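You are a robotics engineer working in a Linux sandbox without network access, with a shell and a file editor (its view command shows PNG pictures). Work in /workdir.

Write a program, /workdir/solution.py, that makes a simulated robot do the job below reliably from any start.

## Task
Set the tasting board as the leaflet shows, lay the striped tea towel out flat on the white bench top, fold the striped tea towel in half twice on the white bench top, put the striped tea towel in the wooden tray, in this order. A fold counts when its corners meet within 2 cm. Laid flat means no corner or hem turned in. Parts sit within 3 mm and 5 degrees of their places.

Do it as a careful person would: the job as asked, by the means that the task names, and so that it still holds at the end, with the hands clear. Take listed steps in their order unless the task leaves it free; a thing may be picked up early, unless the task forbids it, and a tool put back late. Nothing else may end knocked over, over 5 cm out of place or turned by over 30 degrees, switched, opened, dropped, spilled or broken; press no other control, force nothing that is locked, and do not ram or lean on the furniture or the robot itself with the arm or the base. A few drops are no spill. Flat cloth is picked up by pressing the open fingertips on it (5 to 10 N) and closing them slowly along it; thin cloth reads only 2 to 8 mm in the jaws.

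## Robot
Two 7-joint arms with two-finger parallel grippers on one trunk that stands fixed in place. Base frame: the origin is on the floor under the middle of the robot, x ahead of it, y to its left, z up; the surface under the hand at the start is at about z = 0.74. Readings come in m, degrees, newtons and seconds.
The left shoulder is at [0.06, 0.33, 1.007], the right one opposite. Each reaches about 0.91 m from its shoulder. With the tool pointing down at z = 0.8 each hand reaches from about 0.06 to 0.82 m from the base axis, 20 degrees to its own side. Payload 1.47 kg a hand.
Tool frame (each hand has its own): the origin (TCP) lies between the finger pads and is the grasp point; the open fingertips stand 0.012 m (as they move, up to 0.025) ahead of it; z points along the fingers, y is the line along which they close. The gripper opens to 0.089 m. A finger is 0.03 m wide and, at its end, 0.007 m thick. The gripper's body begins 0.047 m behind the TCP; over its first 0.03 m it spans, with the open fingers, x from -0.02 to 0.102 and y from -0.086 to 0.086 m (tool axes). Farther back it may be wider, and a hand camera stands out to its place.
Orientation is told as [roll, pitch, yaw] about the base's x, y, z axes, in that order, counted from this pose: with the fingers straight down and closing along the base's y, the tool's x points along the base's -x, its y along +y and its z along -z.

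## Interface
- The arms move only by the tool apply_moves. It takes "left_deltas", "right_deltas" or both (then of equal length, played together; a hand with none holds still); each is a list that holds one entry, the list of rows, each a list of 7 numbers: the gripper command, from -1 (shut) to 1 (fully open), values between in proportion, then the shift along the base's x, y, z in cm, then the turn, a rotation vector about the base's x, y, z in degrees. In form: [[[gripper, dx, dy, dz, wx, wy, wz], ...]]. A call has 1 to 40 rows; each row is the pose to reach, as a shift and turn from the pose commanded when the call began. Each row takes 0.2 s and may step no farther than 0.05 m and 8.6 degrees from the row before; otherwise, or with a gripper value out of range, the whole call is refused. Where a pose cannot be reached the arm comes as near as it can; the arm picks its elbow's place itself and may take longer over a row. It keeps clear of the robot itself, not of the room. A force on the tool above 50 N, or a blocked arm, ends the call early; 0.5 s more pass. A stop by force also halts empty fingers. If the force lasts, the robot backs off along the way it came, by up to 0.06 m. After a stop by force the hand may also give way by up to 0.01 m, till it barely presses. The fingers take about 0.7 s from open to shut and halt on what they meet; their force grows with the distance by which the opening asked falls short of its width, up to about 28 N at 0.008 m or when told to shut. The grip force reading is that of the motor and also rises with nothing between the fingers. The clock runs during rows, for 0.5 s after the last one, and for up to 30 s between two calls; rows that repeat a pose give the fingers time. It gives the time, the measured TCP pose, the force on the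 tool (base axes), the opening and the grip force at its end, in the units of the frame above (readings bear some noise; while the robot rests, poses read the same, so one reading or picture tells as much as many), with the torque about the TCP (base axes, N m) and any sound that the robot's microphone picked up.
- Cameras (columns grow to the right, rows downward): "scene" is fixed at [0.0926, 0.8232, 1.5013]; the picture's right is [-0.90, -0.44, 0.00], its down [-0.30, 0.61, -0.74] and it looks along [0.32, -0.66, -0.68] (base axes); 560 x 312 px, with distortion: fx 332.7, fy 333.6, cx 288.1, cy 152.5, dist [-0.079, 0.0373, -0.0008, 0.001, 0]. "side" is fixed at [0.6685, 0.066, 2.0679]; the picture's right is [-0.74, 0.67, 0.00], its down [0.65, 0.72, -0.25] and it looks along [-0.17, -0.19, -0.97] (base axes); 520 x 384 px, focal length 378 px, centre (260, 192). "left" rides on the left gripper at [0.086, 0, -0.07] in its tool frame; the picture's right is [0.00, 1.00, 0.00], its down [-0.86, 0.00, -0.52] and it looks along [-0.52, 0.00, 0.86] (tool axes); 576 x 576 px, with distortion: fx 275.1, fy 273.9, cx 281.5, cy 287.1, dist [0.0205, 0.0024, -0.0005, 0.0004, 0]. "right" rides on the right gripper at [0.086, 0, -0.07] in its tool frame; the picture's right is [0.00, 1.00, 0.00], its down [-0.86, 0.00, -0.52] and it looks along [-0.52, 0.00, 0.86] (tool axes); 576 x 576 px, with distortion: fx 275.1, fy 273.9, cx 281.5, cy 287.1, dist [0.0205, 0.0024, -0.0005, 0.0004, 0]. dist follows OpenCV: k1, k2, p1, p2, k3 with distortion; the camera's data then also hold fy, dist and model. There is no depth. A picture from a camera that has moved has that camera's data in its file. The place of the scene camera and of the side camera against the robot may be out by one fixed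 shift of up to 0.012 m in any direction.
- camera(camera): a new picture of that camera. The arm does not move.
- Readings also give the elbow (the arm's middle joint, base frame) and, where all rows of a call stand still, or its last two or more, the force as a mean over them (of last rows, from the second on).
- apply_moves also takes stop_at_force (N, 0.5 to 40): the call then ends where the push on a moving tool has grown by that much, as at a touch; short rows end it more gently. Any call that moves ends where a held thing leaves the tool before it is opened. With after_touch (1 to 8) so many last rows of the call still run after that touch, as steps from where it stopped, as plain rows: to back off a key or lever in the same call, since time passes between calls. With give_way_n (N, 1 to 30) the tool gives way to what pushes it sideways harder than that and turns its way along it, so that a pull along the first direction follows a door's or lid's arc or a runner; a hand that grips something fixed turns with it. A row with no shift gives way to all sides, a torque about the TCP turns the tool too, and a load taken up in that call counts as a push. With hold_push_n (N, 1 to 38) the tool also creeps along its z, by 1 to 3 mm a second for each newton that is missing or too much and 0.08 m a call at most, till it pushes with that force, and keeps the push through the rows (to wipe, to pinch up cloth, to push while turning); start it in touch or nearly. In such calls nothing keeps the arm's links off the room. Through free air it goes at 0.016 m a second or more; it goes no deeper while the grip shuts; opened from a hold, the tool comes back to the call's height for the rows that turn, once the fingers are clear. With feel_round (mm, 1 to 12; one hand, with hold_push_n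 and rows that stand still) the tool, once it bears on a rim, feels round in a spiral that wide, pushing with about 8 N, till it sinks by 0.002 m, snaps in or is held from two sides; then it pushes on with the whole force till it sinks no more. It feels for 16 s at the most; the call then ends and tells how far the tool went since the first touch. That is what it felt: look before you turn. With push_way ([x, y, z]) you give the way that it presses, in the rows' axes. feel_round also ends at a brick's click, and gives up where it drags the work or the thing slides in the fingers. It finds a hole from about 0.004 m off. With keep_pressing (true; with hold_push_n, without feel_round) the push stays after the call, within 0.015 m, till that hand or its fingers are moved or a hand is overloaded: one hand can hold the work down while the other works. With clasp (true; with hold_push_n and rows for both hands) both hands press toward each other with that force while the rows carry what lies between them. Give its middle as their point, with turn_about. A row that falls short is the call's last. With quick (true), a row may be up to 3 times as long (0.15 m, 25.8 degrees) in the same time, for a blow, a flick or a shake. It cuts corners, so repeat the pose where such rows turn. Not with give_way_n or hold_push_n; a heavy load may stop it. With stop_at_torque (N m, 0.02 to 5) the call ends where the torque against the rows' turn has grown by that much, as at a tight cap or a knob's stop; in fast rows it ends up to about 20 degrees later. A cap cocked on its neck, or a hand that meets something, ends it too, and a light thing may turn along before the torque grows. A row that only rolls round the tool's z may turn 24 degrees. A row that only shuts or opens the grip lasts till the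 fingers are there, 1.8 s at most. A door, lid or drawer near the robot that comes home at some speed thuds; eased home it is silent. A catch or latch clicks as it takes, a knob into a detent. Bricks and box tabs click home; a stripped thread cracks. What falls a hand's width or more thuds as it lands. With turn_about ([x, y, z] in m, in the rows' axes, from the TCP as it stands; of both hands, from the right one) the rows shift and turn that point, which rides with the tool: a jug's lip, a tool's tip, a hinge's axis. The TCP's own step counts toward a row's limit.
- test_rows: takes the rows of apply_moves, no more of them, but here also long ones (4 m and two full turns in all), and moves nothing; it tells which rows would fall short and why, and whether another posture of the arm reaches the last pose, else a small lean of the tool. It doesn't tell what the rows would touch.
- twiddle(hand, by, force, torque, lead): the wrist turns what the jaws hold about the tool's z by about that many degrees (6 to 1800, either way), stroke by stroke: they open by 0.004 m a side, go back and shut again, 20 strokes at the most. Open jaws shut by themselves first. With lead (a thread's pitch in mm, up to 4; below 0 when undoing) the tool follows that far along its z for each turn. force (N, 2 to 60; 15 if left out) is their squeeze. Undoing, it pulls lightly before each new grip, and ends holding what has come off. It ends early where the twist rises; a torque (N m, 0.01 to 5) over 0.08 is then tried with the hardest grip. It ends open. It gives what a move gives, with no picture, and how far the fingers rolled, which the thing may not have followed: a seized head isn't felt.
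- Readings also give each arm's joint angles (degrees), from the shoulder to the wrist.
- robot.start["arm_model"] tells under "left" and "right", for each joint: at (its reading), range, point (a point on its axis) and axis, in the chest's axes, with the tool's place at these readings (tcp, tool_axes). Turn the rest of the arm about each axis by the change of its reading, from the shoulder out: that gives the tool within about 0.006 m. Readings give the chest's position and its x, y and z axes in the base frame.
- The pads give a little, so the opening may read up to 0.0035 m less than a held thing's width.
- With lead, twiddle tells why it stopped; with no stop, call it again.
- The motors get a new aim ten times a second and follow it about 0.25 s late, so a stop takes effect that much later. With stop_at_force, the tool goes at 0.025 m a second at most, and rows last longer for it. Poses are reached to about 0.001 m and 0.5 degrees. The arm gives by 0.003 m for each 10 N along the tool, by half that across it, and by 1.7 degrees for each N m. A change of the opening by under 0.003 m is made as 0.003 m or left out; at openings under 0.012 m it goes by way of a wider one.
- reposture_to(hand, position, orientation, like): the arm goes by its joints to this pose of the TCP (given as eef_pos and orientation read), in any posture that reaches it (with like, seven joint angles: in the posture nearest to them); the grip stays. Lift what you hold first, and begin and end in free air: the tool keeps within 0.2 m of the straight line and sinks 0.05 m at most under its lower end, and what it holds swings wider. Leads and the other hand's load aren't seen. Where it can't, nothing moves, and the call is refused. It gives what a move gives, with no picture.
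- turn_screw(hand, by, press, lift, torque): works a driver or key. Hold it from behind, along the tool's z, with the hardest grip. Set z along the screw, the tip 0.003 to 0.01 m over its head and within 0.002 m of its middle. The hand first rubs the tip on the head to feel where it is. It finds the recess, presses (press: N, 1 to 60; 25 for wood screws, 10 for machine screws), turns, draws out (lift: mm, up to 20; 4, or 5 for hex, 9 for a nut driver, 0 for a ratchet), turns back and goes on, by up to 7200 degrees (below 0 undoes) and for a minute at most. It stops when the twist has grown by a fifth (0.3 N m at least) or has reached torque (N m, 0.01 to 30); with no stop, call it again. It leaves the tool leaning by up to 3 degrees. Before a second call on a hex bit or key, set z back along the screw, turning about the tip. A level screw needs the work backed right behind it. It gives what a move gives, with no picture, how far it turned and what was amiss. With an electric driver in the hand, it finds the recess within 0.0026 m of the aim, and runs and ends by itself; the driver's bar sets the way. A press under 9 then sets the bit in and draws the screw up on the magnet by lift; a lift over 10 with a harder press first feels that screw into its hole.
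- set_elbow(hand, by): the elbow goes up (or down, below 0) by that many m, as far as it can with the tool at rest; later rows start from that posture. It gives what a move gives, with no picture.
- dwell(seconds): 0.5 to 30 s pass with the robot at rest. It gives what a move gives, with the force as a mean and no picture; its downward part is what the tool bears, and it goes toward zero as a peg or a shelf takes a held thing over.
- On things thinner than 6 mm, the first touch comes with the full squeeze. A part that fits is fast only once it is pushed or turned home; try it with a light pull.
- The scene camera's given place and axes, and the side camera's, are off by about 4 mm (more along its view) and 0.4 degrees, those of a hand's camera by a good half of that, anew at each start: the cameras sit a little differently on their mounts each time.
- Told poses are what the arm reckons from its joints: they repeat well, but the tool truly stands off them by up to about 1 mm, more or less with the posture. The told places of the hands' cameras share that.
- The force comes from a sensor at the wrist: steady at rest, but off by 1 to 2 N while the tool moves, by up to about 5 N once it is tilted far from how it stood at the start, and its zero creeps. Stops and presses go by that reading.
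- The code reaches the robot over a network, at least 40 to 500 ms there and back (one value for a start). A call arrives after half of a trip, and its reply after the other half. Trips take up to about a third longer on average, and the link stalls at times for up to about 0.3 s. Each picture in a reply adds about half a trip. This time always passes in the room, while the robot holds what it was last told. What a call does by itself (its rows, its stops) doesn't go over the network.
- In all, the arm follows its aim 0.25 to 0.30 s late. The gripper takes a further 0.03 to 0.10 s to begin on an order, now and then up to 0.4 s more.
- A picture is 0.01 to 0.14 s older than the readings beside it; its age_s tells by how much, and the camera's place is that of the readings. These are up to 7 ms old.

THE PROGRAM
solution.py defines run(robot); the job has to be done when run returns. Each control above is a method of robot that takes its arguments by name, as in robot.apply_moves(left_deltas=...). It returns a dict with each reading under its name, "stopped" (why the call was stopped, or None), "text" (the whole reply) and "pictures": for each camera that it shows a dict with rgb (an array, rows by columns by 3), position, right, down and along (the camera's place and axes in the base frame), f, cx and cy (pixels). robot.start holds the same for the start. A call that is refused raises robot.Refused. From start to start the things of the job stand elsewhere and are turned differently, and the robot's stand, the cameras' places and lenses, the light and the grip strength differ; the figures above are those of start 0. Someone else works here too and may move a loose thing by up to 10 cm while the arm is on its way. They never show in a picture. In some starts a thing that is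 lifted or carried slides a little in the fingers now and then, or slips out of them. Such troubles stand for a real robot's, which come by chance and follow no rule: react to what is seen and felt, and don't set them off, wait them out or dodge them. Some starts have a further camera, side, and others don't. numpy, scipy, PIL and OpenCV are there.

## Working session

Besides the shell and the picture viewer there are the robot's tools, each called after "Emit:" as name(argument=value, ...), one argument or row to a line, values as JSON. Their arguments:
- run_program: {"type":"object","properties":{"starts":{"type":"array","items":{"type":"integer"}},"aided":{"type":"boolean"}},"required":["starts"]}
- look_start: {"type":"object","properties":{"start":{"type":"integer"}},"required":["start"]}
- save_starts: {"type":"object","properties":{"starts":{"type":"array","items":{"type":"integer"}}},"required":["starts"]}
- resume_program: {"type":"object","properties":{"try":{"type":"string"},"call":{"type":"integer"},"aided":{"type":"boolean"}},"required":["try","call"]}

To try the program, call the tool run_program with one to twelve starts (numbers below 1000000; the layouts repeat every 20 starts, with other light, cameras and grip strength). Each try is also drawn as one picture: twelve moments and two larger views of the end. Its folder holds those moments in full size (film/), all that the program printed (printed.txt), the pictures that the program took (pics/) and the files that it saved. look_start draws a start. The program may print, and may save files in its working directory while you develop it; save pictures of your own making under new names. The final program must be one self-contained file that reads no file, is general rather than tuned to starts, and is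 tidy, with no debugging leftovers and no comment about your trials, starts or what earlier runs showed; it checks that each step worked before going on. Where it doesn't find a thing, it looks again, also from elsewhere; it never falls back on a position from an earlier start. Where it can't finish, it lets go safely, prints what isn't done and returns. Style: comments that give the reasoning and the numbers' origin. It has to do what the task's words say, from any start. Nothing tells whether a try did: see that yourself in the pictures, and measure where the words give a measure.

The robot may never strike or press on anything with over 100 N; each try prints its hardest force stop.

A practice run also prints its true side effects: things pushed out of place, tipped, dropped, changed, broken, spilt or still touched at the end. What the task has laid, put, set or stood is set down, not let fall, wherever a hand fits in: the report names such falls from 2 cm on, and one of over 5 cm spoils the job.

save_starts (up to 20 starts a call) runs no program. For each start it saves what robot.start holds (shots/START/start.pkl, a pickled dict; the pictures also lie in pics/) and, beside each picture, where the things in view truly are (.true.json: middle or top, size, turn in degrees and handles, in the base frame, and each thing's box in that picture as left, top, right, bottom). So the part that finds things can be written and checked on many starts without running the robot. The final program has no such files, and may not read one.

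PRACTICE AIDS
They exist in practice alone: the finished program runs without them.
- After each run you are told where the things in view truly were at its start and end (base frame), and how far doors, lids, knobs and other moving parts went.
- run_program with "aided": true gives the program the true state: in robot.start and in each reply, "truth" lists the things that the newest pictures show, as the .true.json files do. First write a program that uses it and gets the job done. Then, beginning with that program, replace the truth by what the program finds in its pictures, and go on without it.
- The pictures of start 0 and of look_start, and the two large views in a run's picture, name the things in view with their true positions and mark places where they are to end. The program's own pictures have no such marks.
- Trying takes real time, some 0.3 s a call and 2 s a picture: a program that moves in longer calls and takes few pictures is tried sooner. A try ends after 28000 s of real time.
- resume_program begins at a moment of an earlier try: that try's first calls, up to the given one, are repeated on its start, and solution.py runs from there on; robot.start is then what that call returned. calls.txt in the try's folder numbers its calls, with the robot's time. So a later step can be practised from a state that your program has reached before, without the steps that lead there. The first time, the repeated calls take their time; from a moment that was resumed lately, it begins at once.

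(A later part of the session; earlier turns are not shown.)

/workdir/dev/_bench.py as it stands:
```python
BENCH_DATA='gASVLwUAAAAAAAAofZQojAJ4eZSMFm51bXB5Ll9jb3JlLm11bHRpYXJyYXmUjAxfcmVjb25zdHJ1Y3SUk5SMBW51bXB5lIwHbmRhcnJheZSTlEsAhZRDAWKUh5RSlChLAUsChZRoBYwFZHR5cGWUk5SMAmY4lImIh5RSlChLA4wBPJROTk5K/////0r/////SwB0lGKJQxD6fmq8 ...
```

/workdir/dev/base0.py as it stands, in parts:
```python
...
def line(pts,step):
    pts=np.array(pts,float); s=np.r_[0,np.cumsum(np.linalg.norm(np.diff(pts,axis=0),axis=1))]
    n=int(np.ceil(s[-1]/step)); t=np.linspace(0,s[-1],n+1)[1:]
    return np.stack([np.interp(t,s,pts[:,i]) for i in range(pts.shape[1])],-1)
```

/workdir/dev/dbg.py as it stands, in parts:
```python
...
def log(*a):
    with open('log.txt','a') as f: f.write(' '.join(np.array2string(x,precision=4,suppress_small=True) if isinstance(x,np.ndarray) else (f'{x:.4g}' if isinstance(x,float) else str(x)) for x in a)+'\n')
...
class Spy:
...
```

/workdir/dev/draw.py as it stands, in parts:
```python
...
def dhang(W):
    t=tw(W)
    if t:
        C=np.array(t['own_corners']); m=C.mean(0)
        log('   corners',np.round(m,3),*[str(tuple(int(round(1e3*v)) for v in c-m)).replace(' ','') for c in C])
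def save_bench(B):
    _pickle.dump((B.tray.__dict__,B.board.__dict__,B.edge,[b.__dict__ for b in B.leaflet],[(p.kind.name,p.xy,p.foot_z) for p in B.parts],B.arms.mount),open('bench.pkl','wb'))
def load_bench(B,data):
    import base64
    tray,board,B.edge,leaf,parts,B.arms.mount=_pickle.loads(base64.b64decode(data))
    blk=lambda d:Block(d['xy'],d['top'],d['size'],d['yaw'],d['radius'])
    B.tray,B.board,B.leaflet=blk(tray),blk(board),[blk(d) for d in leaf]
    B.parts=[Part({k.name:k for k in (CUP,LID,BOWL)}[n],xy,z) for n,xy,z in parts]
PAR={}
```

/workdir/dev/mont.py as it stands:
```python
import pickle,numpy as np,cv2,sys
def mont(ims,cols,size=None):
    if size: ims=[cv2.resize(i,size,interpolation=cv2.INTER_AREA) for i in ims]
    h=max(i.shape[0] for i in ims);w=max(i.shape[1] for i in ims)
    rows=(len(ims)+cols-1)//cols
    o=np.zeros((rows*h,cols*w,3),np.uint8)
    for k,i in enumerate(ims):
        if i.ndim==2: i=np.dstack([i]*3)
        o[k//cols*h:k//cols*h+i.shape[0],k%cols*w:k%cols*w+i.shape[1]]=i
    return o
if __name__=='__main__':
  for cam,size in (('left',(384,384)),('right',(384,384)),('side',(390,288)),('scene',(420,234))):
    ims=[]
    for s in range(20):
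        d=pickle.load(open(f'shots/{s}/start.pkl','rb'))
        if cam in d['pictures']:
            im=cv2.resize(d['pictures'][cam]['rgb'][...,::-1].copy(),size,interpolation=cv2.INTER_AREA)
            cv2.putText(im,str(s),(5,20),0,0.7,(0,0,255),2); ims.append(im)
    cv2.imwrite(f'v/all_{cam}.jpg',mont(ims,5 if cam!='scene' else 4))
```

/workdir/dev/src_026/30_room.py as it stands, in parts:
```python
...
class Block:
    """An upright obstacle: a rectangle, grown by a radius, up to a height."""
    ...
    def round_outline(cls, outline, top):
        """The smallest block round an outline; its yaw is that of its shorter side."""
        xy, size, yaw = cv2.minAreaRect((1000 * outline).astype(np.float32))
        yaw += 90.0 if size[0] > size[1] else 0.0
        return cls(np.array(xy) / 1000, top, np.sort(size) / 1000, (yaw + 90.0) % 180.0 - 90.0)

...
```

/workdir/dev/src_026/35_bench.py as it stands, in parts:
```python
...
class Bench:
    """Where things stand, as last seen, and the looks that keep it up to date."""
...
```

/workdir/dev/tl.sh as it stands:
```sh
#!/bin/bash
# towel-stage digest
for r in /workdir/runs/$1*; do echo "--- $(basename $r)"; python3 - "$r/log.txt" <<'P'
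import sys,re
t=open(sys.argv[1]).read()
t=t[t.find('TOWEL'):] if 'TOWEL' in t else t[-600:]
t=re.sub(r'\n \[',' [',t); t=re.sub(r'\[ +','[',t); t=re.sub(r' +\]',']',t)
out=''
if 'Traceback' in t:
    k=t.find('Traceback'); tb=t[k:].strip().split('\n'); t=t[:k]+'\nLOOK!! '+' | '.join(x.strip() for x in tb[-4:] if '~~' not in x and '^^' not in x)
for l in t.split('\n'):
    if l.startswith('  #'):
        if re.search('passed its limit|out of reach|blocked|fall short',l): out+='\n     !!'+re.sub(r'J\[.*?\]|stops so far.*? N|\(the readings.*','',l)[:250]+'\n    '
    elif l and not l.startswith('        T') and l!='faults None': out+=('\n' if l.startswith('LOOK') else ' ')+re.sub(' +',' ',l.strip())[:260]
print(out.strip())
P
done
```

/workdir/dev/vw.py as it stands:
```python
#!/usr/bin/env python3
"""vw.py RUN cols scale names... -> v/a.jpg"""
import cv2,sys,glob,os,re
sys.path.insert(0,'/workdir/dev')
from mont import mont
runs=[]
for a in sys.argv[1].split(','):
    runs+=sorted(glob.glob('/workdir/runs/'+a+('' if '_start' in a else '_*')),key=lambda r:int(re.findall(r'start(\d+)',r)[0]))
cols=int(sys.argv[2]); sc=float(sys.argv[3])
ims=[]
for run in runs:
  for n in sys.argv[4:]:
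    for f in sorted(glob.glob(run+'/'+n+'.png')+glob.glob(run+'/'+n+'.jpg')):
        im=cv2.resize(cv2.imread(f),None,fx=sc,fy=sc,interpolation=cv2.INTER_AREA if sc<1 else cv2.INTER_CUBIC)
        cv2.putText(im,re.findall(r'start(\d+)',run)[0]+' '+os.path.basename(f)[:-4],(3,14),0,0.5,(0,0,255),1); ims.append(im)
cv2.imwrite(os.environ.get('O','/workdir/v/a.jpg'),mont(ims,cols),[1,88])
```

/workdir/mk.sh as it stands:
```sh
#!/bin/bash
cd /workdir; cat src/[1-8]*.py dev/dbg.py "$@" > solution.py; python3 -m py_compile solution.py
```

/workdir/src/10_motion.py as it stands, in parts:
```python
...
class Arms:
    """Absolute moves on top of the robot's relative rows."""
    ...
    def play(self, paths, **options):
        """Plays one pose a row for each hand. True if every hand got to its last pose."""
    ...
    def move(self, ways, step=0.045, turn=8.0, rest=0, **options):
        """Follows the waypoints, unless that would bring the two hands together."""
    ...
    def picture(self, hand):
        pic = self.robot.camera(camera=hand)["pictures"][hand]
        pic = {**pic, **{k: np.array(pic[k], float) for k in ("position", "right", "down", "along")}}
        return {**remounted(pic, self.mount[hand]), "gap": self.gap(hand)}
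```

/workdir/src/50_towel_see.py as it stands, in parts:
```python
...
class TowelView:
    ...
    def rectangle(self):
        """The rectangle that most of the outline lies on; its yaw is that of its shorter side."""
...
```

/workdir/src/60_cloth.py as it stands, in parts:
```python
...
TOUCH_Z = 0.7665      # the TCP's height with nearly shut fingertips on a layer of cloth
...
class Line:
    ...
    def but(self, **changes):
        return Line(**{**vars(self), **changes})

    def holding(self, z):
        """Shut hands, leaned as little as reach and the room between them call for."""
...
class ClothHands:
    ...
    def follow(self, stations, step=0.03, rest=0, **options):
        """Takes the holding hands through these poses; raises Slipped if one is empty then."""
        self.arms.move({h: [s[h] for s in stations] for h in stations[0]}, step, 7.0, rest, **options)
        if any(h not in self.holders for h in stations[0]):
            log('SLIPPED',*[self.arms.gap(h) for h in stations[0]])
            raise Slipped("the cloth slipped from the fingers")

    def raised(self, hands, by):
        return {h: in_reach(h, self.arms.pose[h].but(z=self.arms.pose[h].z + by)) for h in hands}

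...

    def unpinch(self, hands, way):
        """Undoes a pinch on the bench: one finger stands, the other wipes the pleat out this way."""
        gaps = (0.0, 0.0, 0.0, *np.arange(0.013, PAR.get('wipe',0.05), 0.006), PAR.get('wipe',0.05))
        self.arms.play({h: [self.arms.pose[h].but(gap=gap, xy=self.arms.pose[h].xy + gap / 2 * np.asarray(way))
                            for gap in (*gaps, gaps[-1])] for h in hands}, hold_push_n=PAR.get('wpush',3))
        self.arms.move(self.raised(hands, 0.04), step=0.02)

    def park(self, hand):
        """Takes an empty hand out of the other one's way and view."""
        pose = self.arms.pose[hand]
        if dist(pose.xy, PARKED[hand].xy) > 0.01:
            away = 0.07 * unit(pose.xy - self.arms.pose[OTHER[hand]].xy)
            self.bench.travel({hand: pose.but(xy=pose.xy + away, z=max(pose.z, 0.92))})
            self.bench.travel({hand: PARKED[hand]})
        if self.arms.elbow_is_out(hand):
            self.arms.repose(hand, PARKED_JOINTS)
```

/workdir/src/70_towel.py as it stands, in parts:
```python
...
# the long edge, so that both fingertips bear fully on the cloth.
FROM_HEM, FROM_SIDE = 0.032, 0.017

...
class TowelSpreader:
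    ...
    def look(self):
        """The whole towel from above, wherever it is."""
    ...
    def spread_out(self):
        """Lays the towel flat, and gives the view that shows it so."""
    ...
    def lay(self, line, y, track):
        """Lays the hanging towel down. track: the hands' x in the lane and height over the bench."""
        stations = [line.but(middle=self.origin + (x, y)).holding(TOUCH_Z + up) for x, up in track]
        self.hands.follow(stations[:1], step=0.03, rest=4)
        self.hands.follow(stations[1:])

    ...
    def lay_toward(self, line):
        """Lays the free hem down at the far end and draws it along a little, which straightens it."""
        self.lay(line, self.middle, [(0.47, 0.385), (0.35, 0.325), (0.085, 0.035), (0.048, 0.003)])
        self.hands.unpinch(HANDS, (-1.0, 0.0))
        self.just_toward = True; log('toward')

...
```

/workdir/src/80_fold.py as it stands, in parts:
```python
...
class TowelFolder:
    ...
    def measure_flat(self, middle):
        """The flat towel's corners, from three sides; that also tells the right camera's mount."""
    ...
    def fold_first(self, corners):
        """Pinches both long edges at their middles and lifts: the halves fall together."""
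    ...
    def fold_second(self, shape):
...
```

```bash
cd /workdir; dev/tl.sh 028 | cut -c1-900; python3 dev/vw.py 028 4 0.6 'o0*'
```

```text
--- 028_start13
TOWEL call 0 origin [0.3627 -0.2605] mid 0.185
LOOK 1 call 3 open 0.97 top 0.757 d[297 291 372 374 473 477] z[1 1 1 1] area 0.1091 faults [0.0028 0.0052 0.0037 0.0044 0.018] pinched 0.0037 0.0041 span 0.2627 l0s r0s toward
LOOK 2 call 19 open 0.9 top 0.761 d[295 293 311 362 458 433] z[1 1 1 1] area 0.1002 faults [0.0297 0.0037 0.0249 0.0047 0.0391] pinched 0.0031 0.0068 span 0.2576 l0s r0s away
LOOK!! File "solution.py", line 1619, in draw_view | cv2.line(o,px(t.xy),px(t.xy+0.015*t.inward),(0,255,0),2); cv2.putText(o,f'{100*t.match:.0f}',px(t.xy-0.022*t.inward+[-.006,.012]),0,0.6,(0,110,0) if not t.is_corner else (200,0,200),2) | AttributeError: 'Tip
```

View /workdir/v/a.jpg

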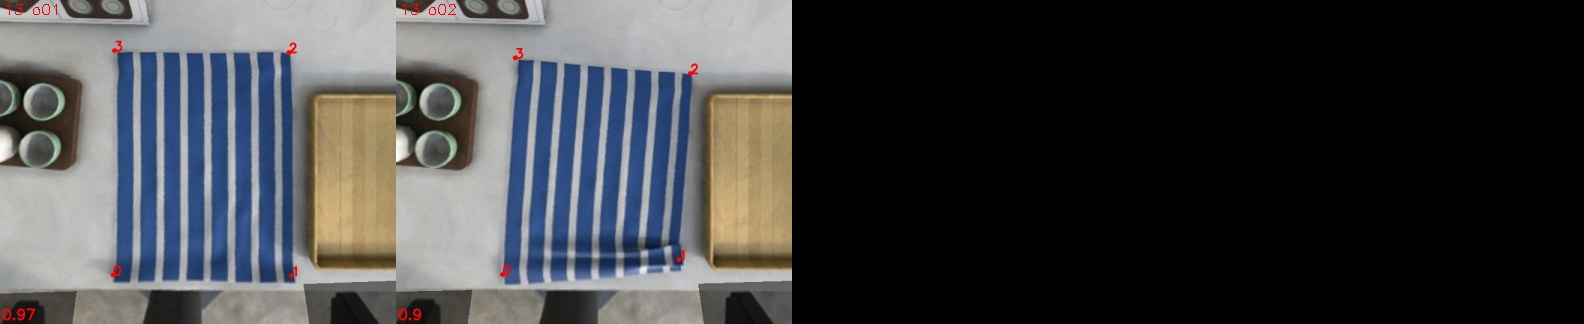

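```bash
cd /workdir && sed -i 's/t.is_corner/t.is_open/' dev/draw.py && cat > dev/r2.py <<'E'
def snap(A,name,hs=('right',)):
    for h in hs:
        p=A.picture(h); cv2.imwrite(f'z{name}{h[0]}.jpg',p['rgb'][250:520,130:440,::-1])
def run(robot):
    S=Spy(robot); A=Arms(S); B=Bench(A); load_bench(B,BENCH_DATA); save_bench(B)
    PAR.update(rounds=2,gap1=0.05,gap2=0.056,off2=0.0058); log(PAR)
    try:
        W=TowelSpreader(B); log('TOWEL call',S.n,'origin',W.origin,'mid',W.middle)
        F=TowelFolder(W); H=W.hands
        pinch,unp=H.pinch,H.unpinch; k=[0]
        def p2(poses):
            pinch(poses); k[0]+=1; snap(A,f'{k[0]}a',poses)
        def u2(hs,way):
            snap(A,f'{k[0]}b',hs); dhang(W); unp(hs,way); snap(A,f'{k[0]}c',hs); dhang(W)
        H.pinch,H.unpinch=p2,u2
        v=W.spread_out()
        F.fold_first(F.measure_flat(v.centre))
        v=W.look(); dhang(W); log(v.rectangle().size,Block.round_outline(v.outline,0).size)
        F.fold_second(v.rectangle())
        v=W.look(); dhang(W); log(v.rectangle().size,Block.round_outline(v.outline,0).size)
    except Exception as e:
        import traceback; log(traceback.format_exc())
E
./mk.sh dev/draw.py dev/_bench.py dev/r2.py
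```

```text
(no output)
```

Emit:
resume_program(
  try="026_start13",
  call=129,
  aided=true,
)

```text
start 13: the program ran to its end; ended at 385 s after 38 calls; force stops 0; side effects: none; picture: runs/029_start13/film.png
truly, at the start (base frame, m): tasting board middle [0.631, 0.199, 0.749], turned -5.0 degrees; brewing cup middle [0.652, 0.419, 0.768], turned 30.0 degrees; china lid middle [0.712, 0.511, 0.754], turned -106.0 degrees; tasting bowl middle [0.485, 0.395, 0.759], turned -62.0 degrees; tasting bowl middle [0.459, 0.487, 0.759], turned -19.0 degrees; tasting bowl middle [0.446, 0.115, 0.759], turned -171.0 degrees; striped tea towel middle [0.6, -0.014, 0.757], its own corners [[0.501, -0.031, 0.741], [0.583, -0.05, 0.741], [0.686, 0.082, 0.741], [0.561, 0.1, 0.741]], 26% lying open; white bench top top [0.696, -0.01, 0.74], turned -90.0 degrees; towel tray top [0.536, -0.37, 0.745], turned -90.0 degrees; wooden tray middle [0.536, -0.37, 0.752], turned -90.0 degrees
truly, at the end (base frame, m): tasting board middle [0.631, 0.199, 0.749], turned -5.0 degrees; brewing cup middle [0.597, 0.237, 0.779], turned 26.0 degrees; china lid middle [0.598, 0.236, 0.814], turned -109.0 degrees; tasting bowl middle [0.664, 0.161, 0.771], turned -42.0 degrees; tasting bowl middle [0.592, 0.167, 0.771], turned 137.0 degrees; tasting bowl middle [0.669, 0.231, 0.771], turned -62.0 degrees; striped tea towel middle [0.616, -0.069, 0.741], its own corners [[0.702, 0.073, 0.744], [0.694, -0.214, 0.743], [0.432, -0.208, 0.748], [0.437, 0.083, 0.751]], 83% lying open; white bench top top [0.696, -0.01, 0.74], turned -90.0 degrees; towel tray top [0.536, -0.37, 0.745], turned -90.0 degrees; leaflet middle [0.891, 0.216, 0.873], turned -91.0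 degrees; wooden tray middle [0.536, -0.37, 0.752], turned -90.0 degrees
```

```bash
cd /workdir; dev/tl.sh 029 | cut -c1-1200; python3 dev/vw.py 029 4 0.6 'o0*'; O=v/b.jpg python3 dev/vw.py 029 6 0.9 'z*'
```

```text
--- 029_start13
TOWEL call 0 origin [0.3627 -0.2605] mid 0.185
LOOK 1 call 3 open 0.92 top 0.768 d[297 274 381 379 473 477] z[3 1 1 8] area 0.1032 faults [0.0007 0.0092 0.0199 0.0092 0.0244] pinched 0.0024 0.0037 span 0.2557 l0s r0s corners [0.588 -0.075 0.741] (-173,139,0) (-163,-144,0) (166,-144,0) (170,148,0) corners [0.589 -0.073 0.741] (-166,146,0) (-165,-146,0) (163,-145,0) (168,146,0) toward
LOOK 2 call 25 open 0.92 top 0.748 d[292 291 328 334 439 443] z[1 1 1 1] area 0.1031 faults [0.003 0.0045 0.0028 0.0043 0.039] pinched 0.0024 0.0044 span 0.2607 l0s r0s away
LOOK!! v=W.spread_out() | File "solution.py", line 1342, in spread_out | raise Failed("the towel does not lie flat") | <run_path>.Failed: the towel does not lie flat
```

View /workdir/v/a.jpg

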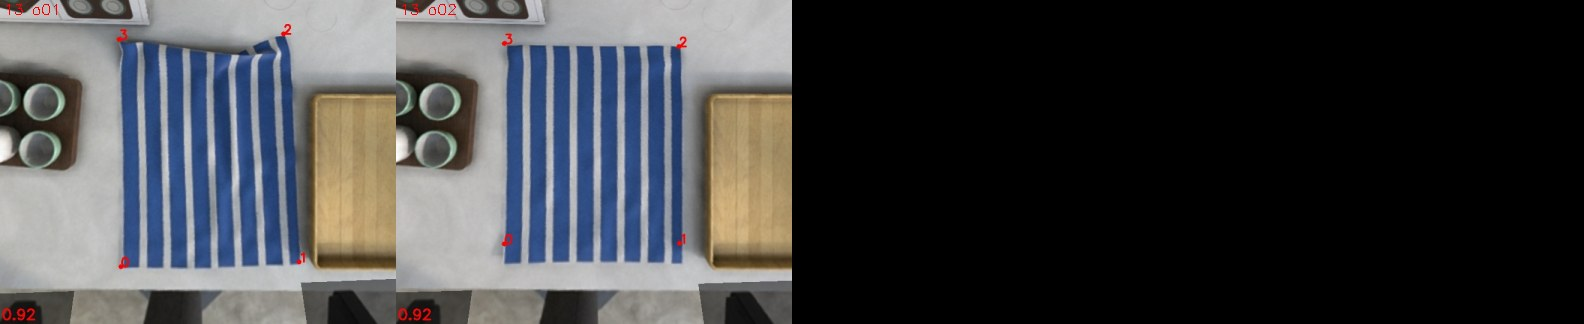

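View /workdir/v/b.jpg

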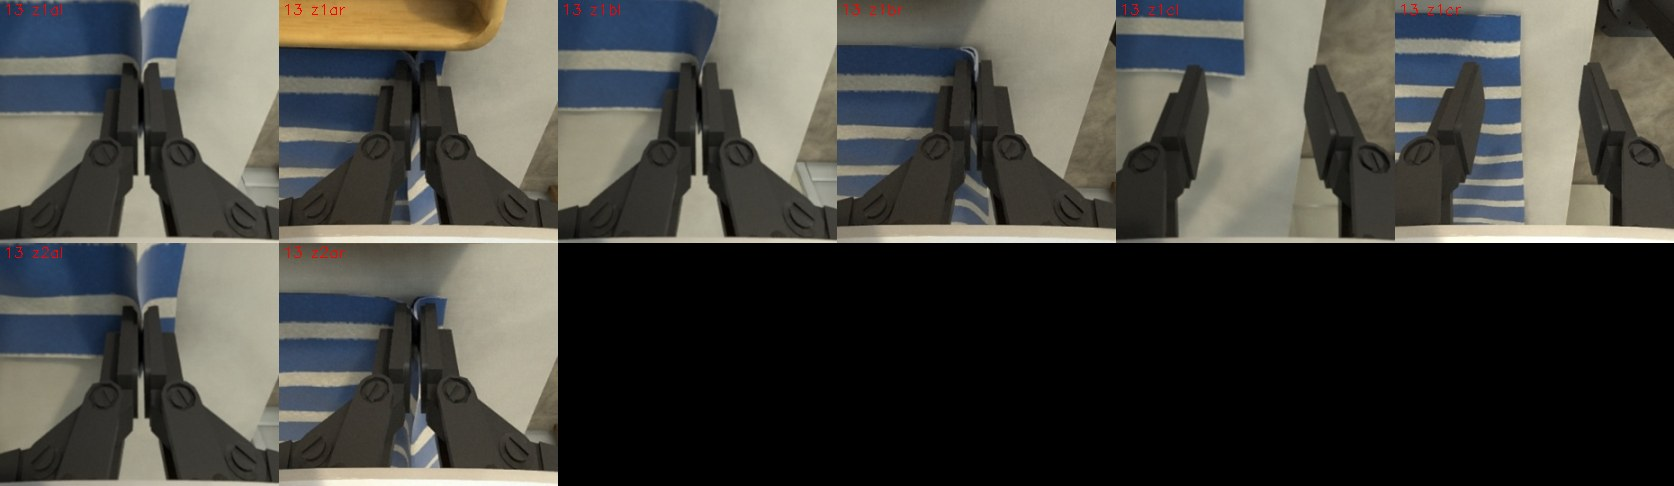

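```bash
cd /workdir && python3 - <<'E'
def sub(f,a,b):
    s=open(f).read(); assert s.count(a)==1,(f,a,s.count(a)); open(f,'w').write(s.replace(a,b))
s=open('src/60_cloth.py').read()
a=s.index('    def unpinch'); b=s.index('    def park')
s=s[:a]+'''    def unpinch(self, hands, way):
        """Undoes a pinch on the bench: one finger stands while the other wipes the pleat out
        this way; then both draw the cloth along to take up its slack."""
        gaps = (0.0, 0.0, 0.0, *np.linspace(0.013, PAR['wipe'], 7))
        rows = [(gap, gap / 2) for gap in gaps] + [(gaps[-1], gaps[-1] / 2 + d) for d in np.linspace(0.0, PAR['drag'], 6)]
        self.arms.play({h: [self.arms.pose[h].but(gap=gap, xy=self.arms.pose[h].xy + by * np.asarray(way))
                            for gap, by in rows] for h in hands}, hold_push_n=PAR['wpush'])
        self.arms.move(self.raised(hands, 0.04), step=0.02)

'''+s[b:]
open('src/60_cloth.py','w').write(s)
sub('src/70_towel.py','''        self.lay(line, self.middle, [(0.47, 0.385), (0.35, 0.325), (0.085, 0.035), (0.048, 0.003)])
''','''        self.lay(line, self.middle, [(0.47, 0.385), (0.36, 0.325), (0.1, 0.05), (0.058, PAR['h'])])
        # The hem dangles from the fingers. Landing backward sweeps it outward, not under.
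        self.hands.follow([line.but(middle=self.origin + (0.058 + PAR['sweep'], self.middle)).holding(TOUCH_Z)], step=0.012)
''')
sub('src/70_towel.py','FROM_HEM, FROM_SIDE = 0.032, 0.017','FROM_HEM, FROM_SIDE = 0.035, 0.017')
E
cat > dev/r2.py <<'E'
def snap(A,name,hs=('right',)):
    for h in hs:
        p=A.picture(h); cv2.imwrite(f'z{name}{h[0]}.jpg',p['rgb'][250:450,160:410,::-1])
def run(robot):
    S=Spy(robot); A=Arms(S); B=Bench(A); load_bench(B,BENCH_DATA); save_bench(B)
    PAR.update(rounds=3,gap1=0.05,gap2=0.056,off2=0.0058,h=0.025,sweep=0.028,drag=0.025,wipe=0.05,wpush=4); log(PAR)
    try:
        W=TowelSpreader(B); log('TOWEL call',S.n,'origin',W.origin,'mid',W.middle)
        F=TowelFolder(W); H=W.hands
        pinch,unp=H.pinch,H.unpinch; k=[0]
        def p2(poses):
            pinch(poses); k[0]+=1; snap(A,f'{k[0]}a',poses)
        def u2(hs,way):
            snap(A,f'{k[0]}b',hs); dhang(W); unp(hs,way); snap(A,f'{k[0]}c',hs); dhang(W)
        H.pinch,H.unpinch=p2,u2
        v=W.spread_out()
        F.fold_first(F.measure_flat(v.centre))
        v=W.look(); dhang(W); log(v.rectangle().size,Block.round_outline(v.outline,0).size)
        F.fold_second(v.rectangle())
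        v=W.look(); dhang(W); log(v.rectangle().size,Block.round_outline(v.outline,0).size)
    except Exception as e:
        import traceback; log(traceback.format_exc())
E
./mk.sh dev/draw.py dev/_bench.py dev/r2.py
```

```text
(no output)
```

Emit:
resume_program(
  try="026_start13",
  call=129,
  aided=true,
)

```text
start 13: the program ran to its end; ended at 514 s after 82 calls; force stops 0; side effects: none; picture: runs/030_start13/film.png
truly, at the start (base frame, m): tasting board middle [0.631, 0.199, 0.749], turned -5.0 degrees; brewing cup middle [0.652, 0.419, 0.768], turned 30.0 degrees; china lid middle [0.712, 0.511, 0.754], turned -106.0 degrees; tasting bowl middle [0.485, 0.395, 0.759], turned -62.0 degrees; tasting bowl middle [0.459, 0.487, 0.759], turned -19.0 degrees; tasting bowl middle [0.446, 0.115, 0.759], turned -171.0 degrees; striped tea towel middle [0.6, -0.014, 0.757], its own corners [[0.501, -0.031, 0.741], [0.583, -0.05, 0.741], [0.686, 0.082, 0.741], [0.561, 0.1, 0.741]], 26% lying open; white bench top top [0.696, -0.01, 0.74], turned -90.0 degrees; towel tray top [0.536, -0.37, 0.745], turned -90.0 degrees; wooden tray middle [0.536, -0.37, 0.752], turned -90.0 degrees
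truly, at the end (base frame, m): tasting board middle [0.631, 0.199, 0.749], turned -5.0 degrees; brewing cup middle [0.597, 0.237, 0.779], turned 26.0 degrees; china lid middle [0.598, 0.236, 0.814], turned -109.0 degrees; tasting bowl middle [0.664, 0.161, 0.771], turned -42.0 degrees; tasting bowl middle [0.592, 0.167, 0.771], turned 137.0 degrees; tasting bowl middle [0.669, 0.231, 0.771], turned -62.0 degrees; striped tea towel middle [0.623, -0.097, 0.744], its own corners [[0.413, 0.001, 0.748], [0.481, -0.257, 0.741], [0.748, -0.213, 0.757], [0.786, 0.057, 0.741]], 80% lying open; white bench top top [0.696, -0.01, 0.74], turned -90.0 degrees; towel tray top [0.536, -0.37, 0.745], turned -90.0 degrees; leaflet middle [0.891, 0.216, 0.873], turned -91.0 degrees; wooden tray middle [0.536, -0.37, 0.752], turned -90.0 degrees
```

```bash
cd /workdir; dev/tl.sh 030 | cut -c1-1200; python3 dev/vw.py 030 4 0.6 'o0*'; O=v/b.jpg python3 dev/vw.py 030 6 1.0 'z*'
```

```text
--- 030_start13
TOWEL call 0 origin [0.3627 -0.2605] mid 0.185
LOOK 1 call 3 open 0.92 top 0.768 d[297 274 381 379 473 477] z[3 1 1 8] area 0.1032 faults [0.0007 0.0091 0.02 0.0092 0.0243] pinched 0.0024 0.0024 span 0.2718 l0s r0s SLIPPED 0 0.0024 EXC the cloth slipped from the fingers
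LOOK 2 call 24 open 0.8 top 0.775 d[186 295 343 376 462 390] z[9 1 1 1] area 0.0891 take l 95 yaw 90 is c3@7 pinched 0.002 trail l 125 0
LOOK 3 call 34 open 0.41 top 0.823 d[196 244 158 278 68 368] z[10 1 14 59] area 0.04165 NOT WHOLE take r 70 yaw 117 is c1@2 pinched 0.0027 span 0.4208 l0s r0u
LOOK 4 call 48 open 0.5 top 0.801 d[232 269 307 295 77 411] z[1 1 1 45] area 0.05886 NOT WHOLE take r 87 yaw 134 is c2@2 pinched 0.0031 span 0.2434 l0s r0s corners [0.596 -0.056 0.742] (129,159,-1) (157,-131,0) (-160,-161,0) (-128,132,1) corners [0.554 -0.043 0.744] (120,164,-3) (169,-113,-2) (-147,-166,5) (-143,116,-1) toward
LOOK 5 call 69 open 0.85 top 0.761 d[281 282 320 266 424 387] z[1 2 9 3] area 0.09675 faults [0.013 0.0085 0.0115 0.0107 0.0534] pinched 0.0071 0.0054 span 0.2551 l0s r0s away
LOOK!! v=W.spread_out() | File "solution.py", line 1344, in spread_out | raise Failed("the towel does not lie flat") | <run_path>.Failed: the towel does not lie flat
```

View /workdir/v/a.jpg

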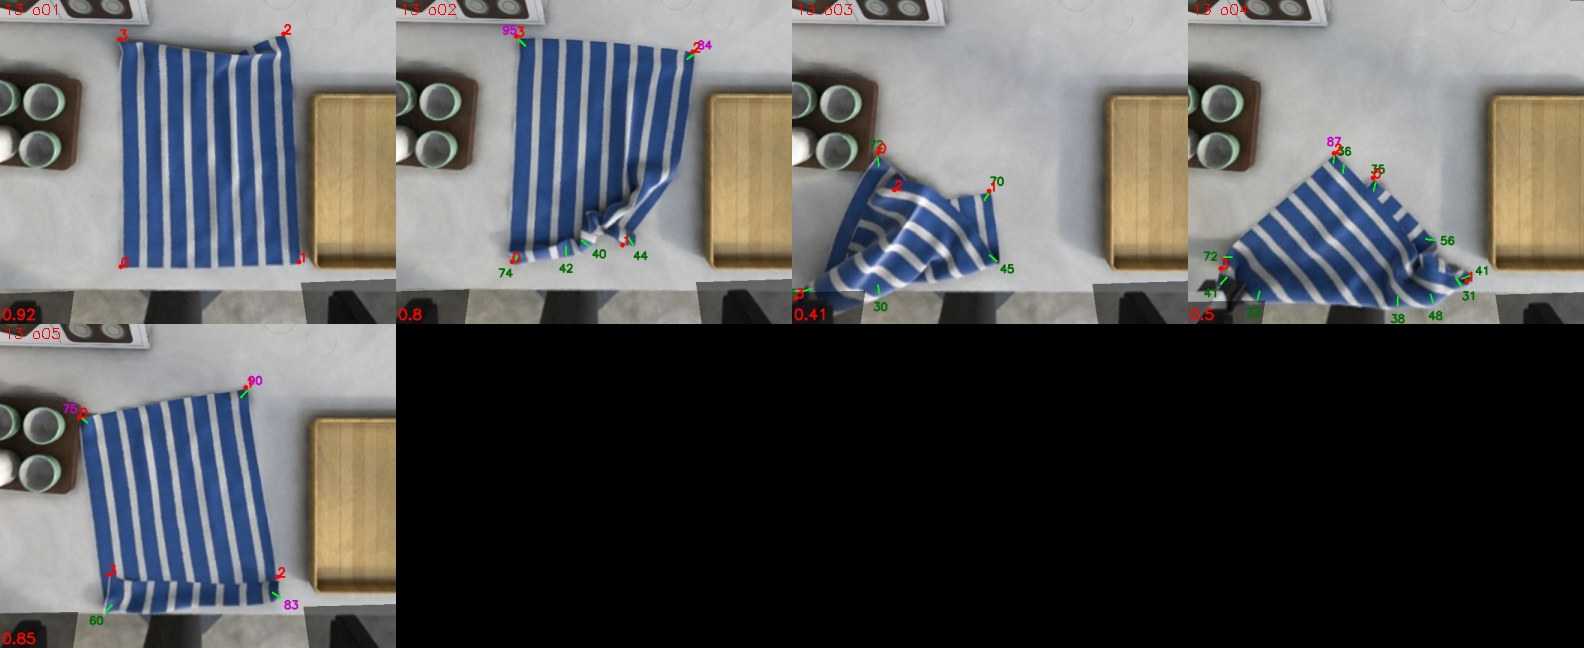

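View /workdir/v/b.jpg

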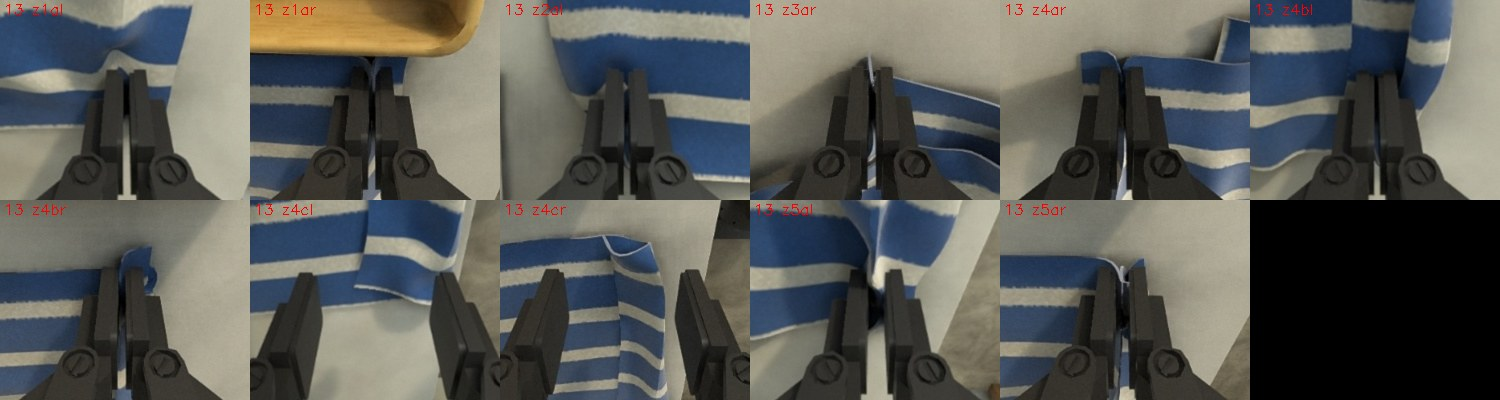

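```bash
cd /workdir && for r in runs/026_* runs/030_*; do echo $r $(stat -c %y $r/bench.pkl | cut -c12-19) $(stat -c %y $r/log.txt | cut -c12-19) $(grep -o '#[0-9]* [0-9.]*s/[0-9]*' $r/log.txt | sed -n '80p;$p'); done; grep -n "pinched" -B3 -A5 runs/030_start13/log.txt | sed -n 1,12p | cut -c1-330
```

```text
runs/026_start0 07:39:22 08:09:29 #105 207.5s/223 #375 1018.7s/1929
runs/026_start13 07:39:21 07:48:17 #104 224.7s/232 #191 497.8s/674
runs/026_start14 07:39:12 07:52:01 #104 229.2s/241 #220 610.9s/898
runs/026_start17 07:39:46 07:40:30 #107 186.8s/165 #120 216.7s/210
runs/026_start18 07:39:11 07:40:05 #95 192.9s/186
runs/026_start4 07:39:18 08:08:59 #108 214.3s/229 #356 939.6s/1916
runs/026_start5 07:39:18 08:04:43 #105 212.2s/221 #354 939.6s/1644
runs/026_start8 07:39:26 07:56:16 #104 237.9s/279 #260 692.4s/1154
runs/030_start13 09:09:14 09:16:56 #82 514.1s/462
9-  #5 303.4s/9 apply  l n15 [0.4177, 0.0875, 0.8996] [-0.3, -0.2, 91.6] F[0.1, 0.1, 0.3] g0.0483/0.0 J[16, -2, 17, 131, 0, 50, -54] 
10-  #6 305.8s/11 apply  l n8 [0.4191, 0.0282, 0.7783] [-0.1, -0.1, 91.3] F[0.2, 0.0, 0.6] g0.0483/0.0 J[22, 19, 17, 128, -10, 33, -40] r n8 [0.4259, -0.2238, 0.7785] [0.0, -0.1, 91.3] F[0.6, 0.0, -0.1] g0.0476/0.0 J[8, 5, 7, 147, -1, 27, 105] 
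11-  #7 314.7s/32 apply {'hold_push_n': 7} l n12 [0.4202, 0.0268, 0.766] [0.0, 0.1, 91.3] F[-1.3, 0.3, 7.7] g0.0024/3.7 J[22, 21, 17, 128, -11, 32, -40] r n12 [0.4268, -0.2234, 0.7666] [-0.3, -0.3, 91.4] F[-0.5, 0.5, 6.0] g0.0024/27.9 J[8, 7, 7, 147, -1, 24, 105] 
12:pinched 0.0024 0.0024
13-  #8 camera left
14-  #9 camera right
15-  #10 316.8s/39 apply  l n4 [0.4194, 0.0281, 0.803] [0.0, 0.1, 91.4] F[0.1, -0.2, 0.2] g0.0024/3.2 J[20, 15, 19, 128, -8, 37, -42] r n4 [0.4255, -0.2234, 0.8032] [-0.2, -0.3, 91.3] F[0.4, 0.1, -0.5] g0.0024/28.7 J[8, 0, 7, 147, 0, 31, 104] 
16-  #11 320.4s/48 apply  l n14 [0.4623, 0.0462, 1.1765] [0.1, 0.0, 90.3] F[-0.06, 0.12, 0.53] g0.0024/3.1 J[17, 8, 20, 72, -2, 99, -52] r n14 [0.462, -0.1957, 1.1764] [0.4, 0.0, 89.9] F[0.04, 0.17, 0.18] g0.0024/27.7 J[7, -6, 9, 89, 1, 97, 107] 
17-  #12 322.1s/51 apply {'stop_at_force': 2.5} l n6 [0.4623, 0.0613, 1.1773] [0.1, 0.0, 90.4] F[-0.2, 0.1, 0.4] g0.0024/3.1 J[16, 6, 19, 74, -2, 99, -54] r n6 [0.4619, -0.2105, 1.1763] [0.4, 0.0, 89.8] F[0.3, 0.1, 0.0] g0.0024/28.0 J[7, -7, 8, 90, 1, 97, 105] stopped in row 2 (right hand): the force on the tool changed by as mu
--
39-  #27 362.2s/121 apply  l n18 [0.7587, 0.0837, 0.8996] [-8.0, 23.8, 88.9] F[0.2, -0.1, 0.6] g0.0479/0.1 J[5, 51, 15, 59, 10, 57, -80] 
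40-  #28 364.6s/122 apply  l n8 [0.7282, 0.0313, 0.7823] [-0.2, 21.1, 90.4] F[-0.2, -0.4, 0.7] g0.0479/0.0 J[11, 63, 14, 55, 8, 55, -76] 
```

```bash
cd /workdir && python3 - <<'E'
import re,glob,collections
D=[]
for f in sorted(glob.glob('runs/02[5-9]*/log.txt')+glob.glob('runs/030*/log.txt')):
    L=open(f).read().split('\n')
    for i,l in enumerate(L):
        if "'hold_push_n': 7" in l:
            for h,g,F in re.findall(r' ([lr]) n12 .*? g([\d.]+)/([\d.]+)',l):
                D.append((float(g),float(F),h))
c=collections.defaultdict(list)
for g,F,h in D: c[round(g*2500)/2500].append(round(F))
for g in sorted(c): print(g,sorted(c[g]))
E
grep -h -B2 SLIPPED runs/02[5-9]*/log.txt runs/030*/log.txt | grep -o " g[0-9./]*\|SLIPPED.*\|{.*}" | tr '\n' ' '
```

```text
0.0 [1, 1, 1, 2, 2, 5, 5, 8, 9, 10, 13, 15, 20, 21, 22, 23]
0.0004 [0]
0.0008 [0]
0.0012 [4, 13, 14]
0.0016 [15, 16, 19]
0.002 [5, 6, 9, 11, 13, 13, 13, 14, 15, 19, 22, 24, 27, 28, 28, 28, 28]
0.0024 [4, 5, 6, 9, 9, 10, 10, 10, 10, 11, 12, 13, 13, 14, 14, 14, 15, 15, 15, 19, 20, 22, 24, 26, 28, 28, 28, 28, 28, 28, 28, 28, 28, 28]
0.0028 [4, 5, 5, 6, 6, 6, 6, 7, 7, 7, 8, 8, 8, 9, 9, 10, 10, 10, 10, 11, 11, 11, 12, 12, 12, 13, 13, 13, 14, 18, 21, 23, 28, 28, 28, 28]
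0.0032 [3, 4, 4, 6, 6, 6, 8, 8, 8, 8, 9, 10, 10, 11, 11, 11, 12, 13, 16, 17, 21, 21, 27, 28, 28, 28, 28]
0.0036 [4, 4, 6, 8, 10, 11, 11, 15, 24, 26]
0.004 [6, 7, 24, 27, 27, 28, 28]
0.0044 [6, 8, 28, 28, 28]
0.0048 [5, 7, 28]
0.0056 [4, 5]
0.006 [22]
0.0064 [17]
0.0068 [20, 21, 24]
0.0072 [18, 26]
0.0076 [4, 12, 15, 19]
0.008 [4, 17, 20, 20, 23]
0.0084 [3]
0.01 [26, 26]
0.0104 [26]
0.0112 [25]
0.0116 [19]
0.0128 [25, 25]
0.0316 [20]
 g0.0027/9.6  g0.0/0.0 SLIPPED 0.0027 0  g0.0021/5.4  g0.0003/0.0 SLIPPED 0.0021 0.0003  g0.0/21.3 SLIPPED 0  g0.001/10.1 SLIPPED 0.001  g0.003/11.6  g0.0/17.0 SLIPPED 0.003 0  g0.0/7.2 SLIPPED 0  g0.0015/15.0  g0.0022/5.2  g0.0011/14.6  g0.0022/5.3 SLIPPED 0.0011 0.0022  g0.0029/7.7  g0.0035/3.6 {'stop_at_force': 2.5}  g0.0029/8.2  g0.0/17.4 SLIPPED 0.0029 0  g0.0024/3.2  g0.0024/27.7  g0.0/22.4  g0.0024/27.8 SLIPPED 0 0.0024 
```

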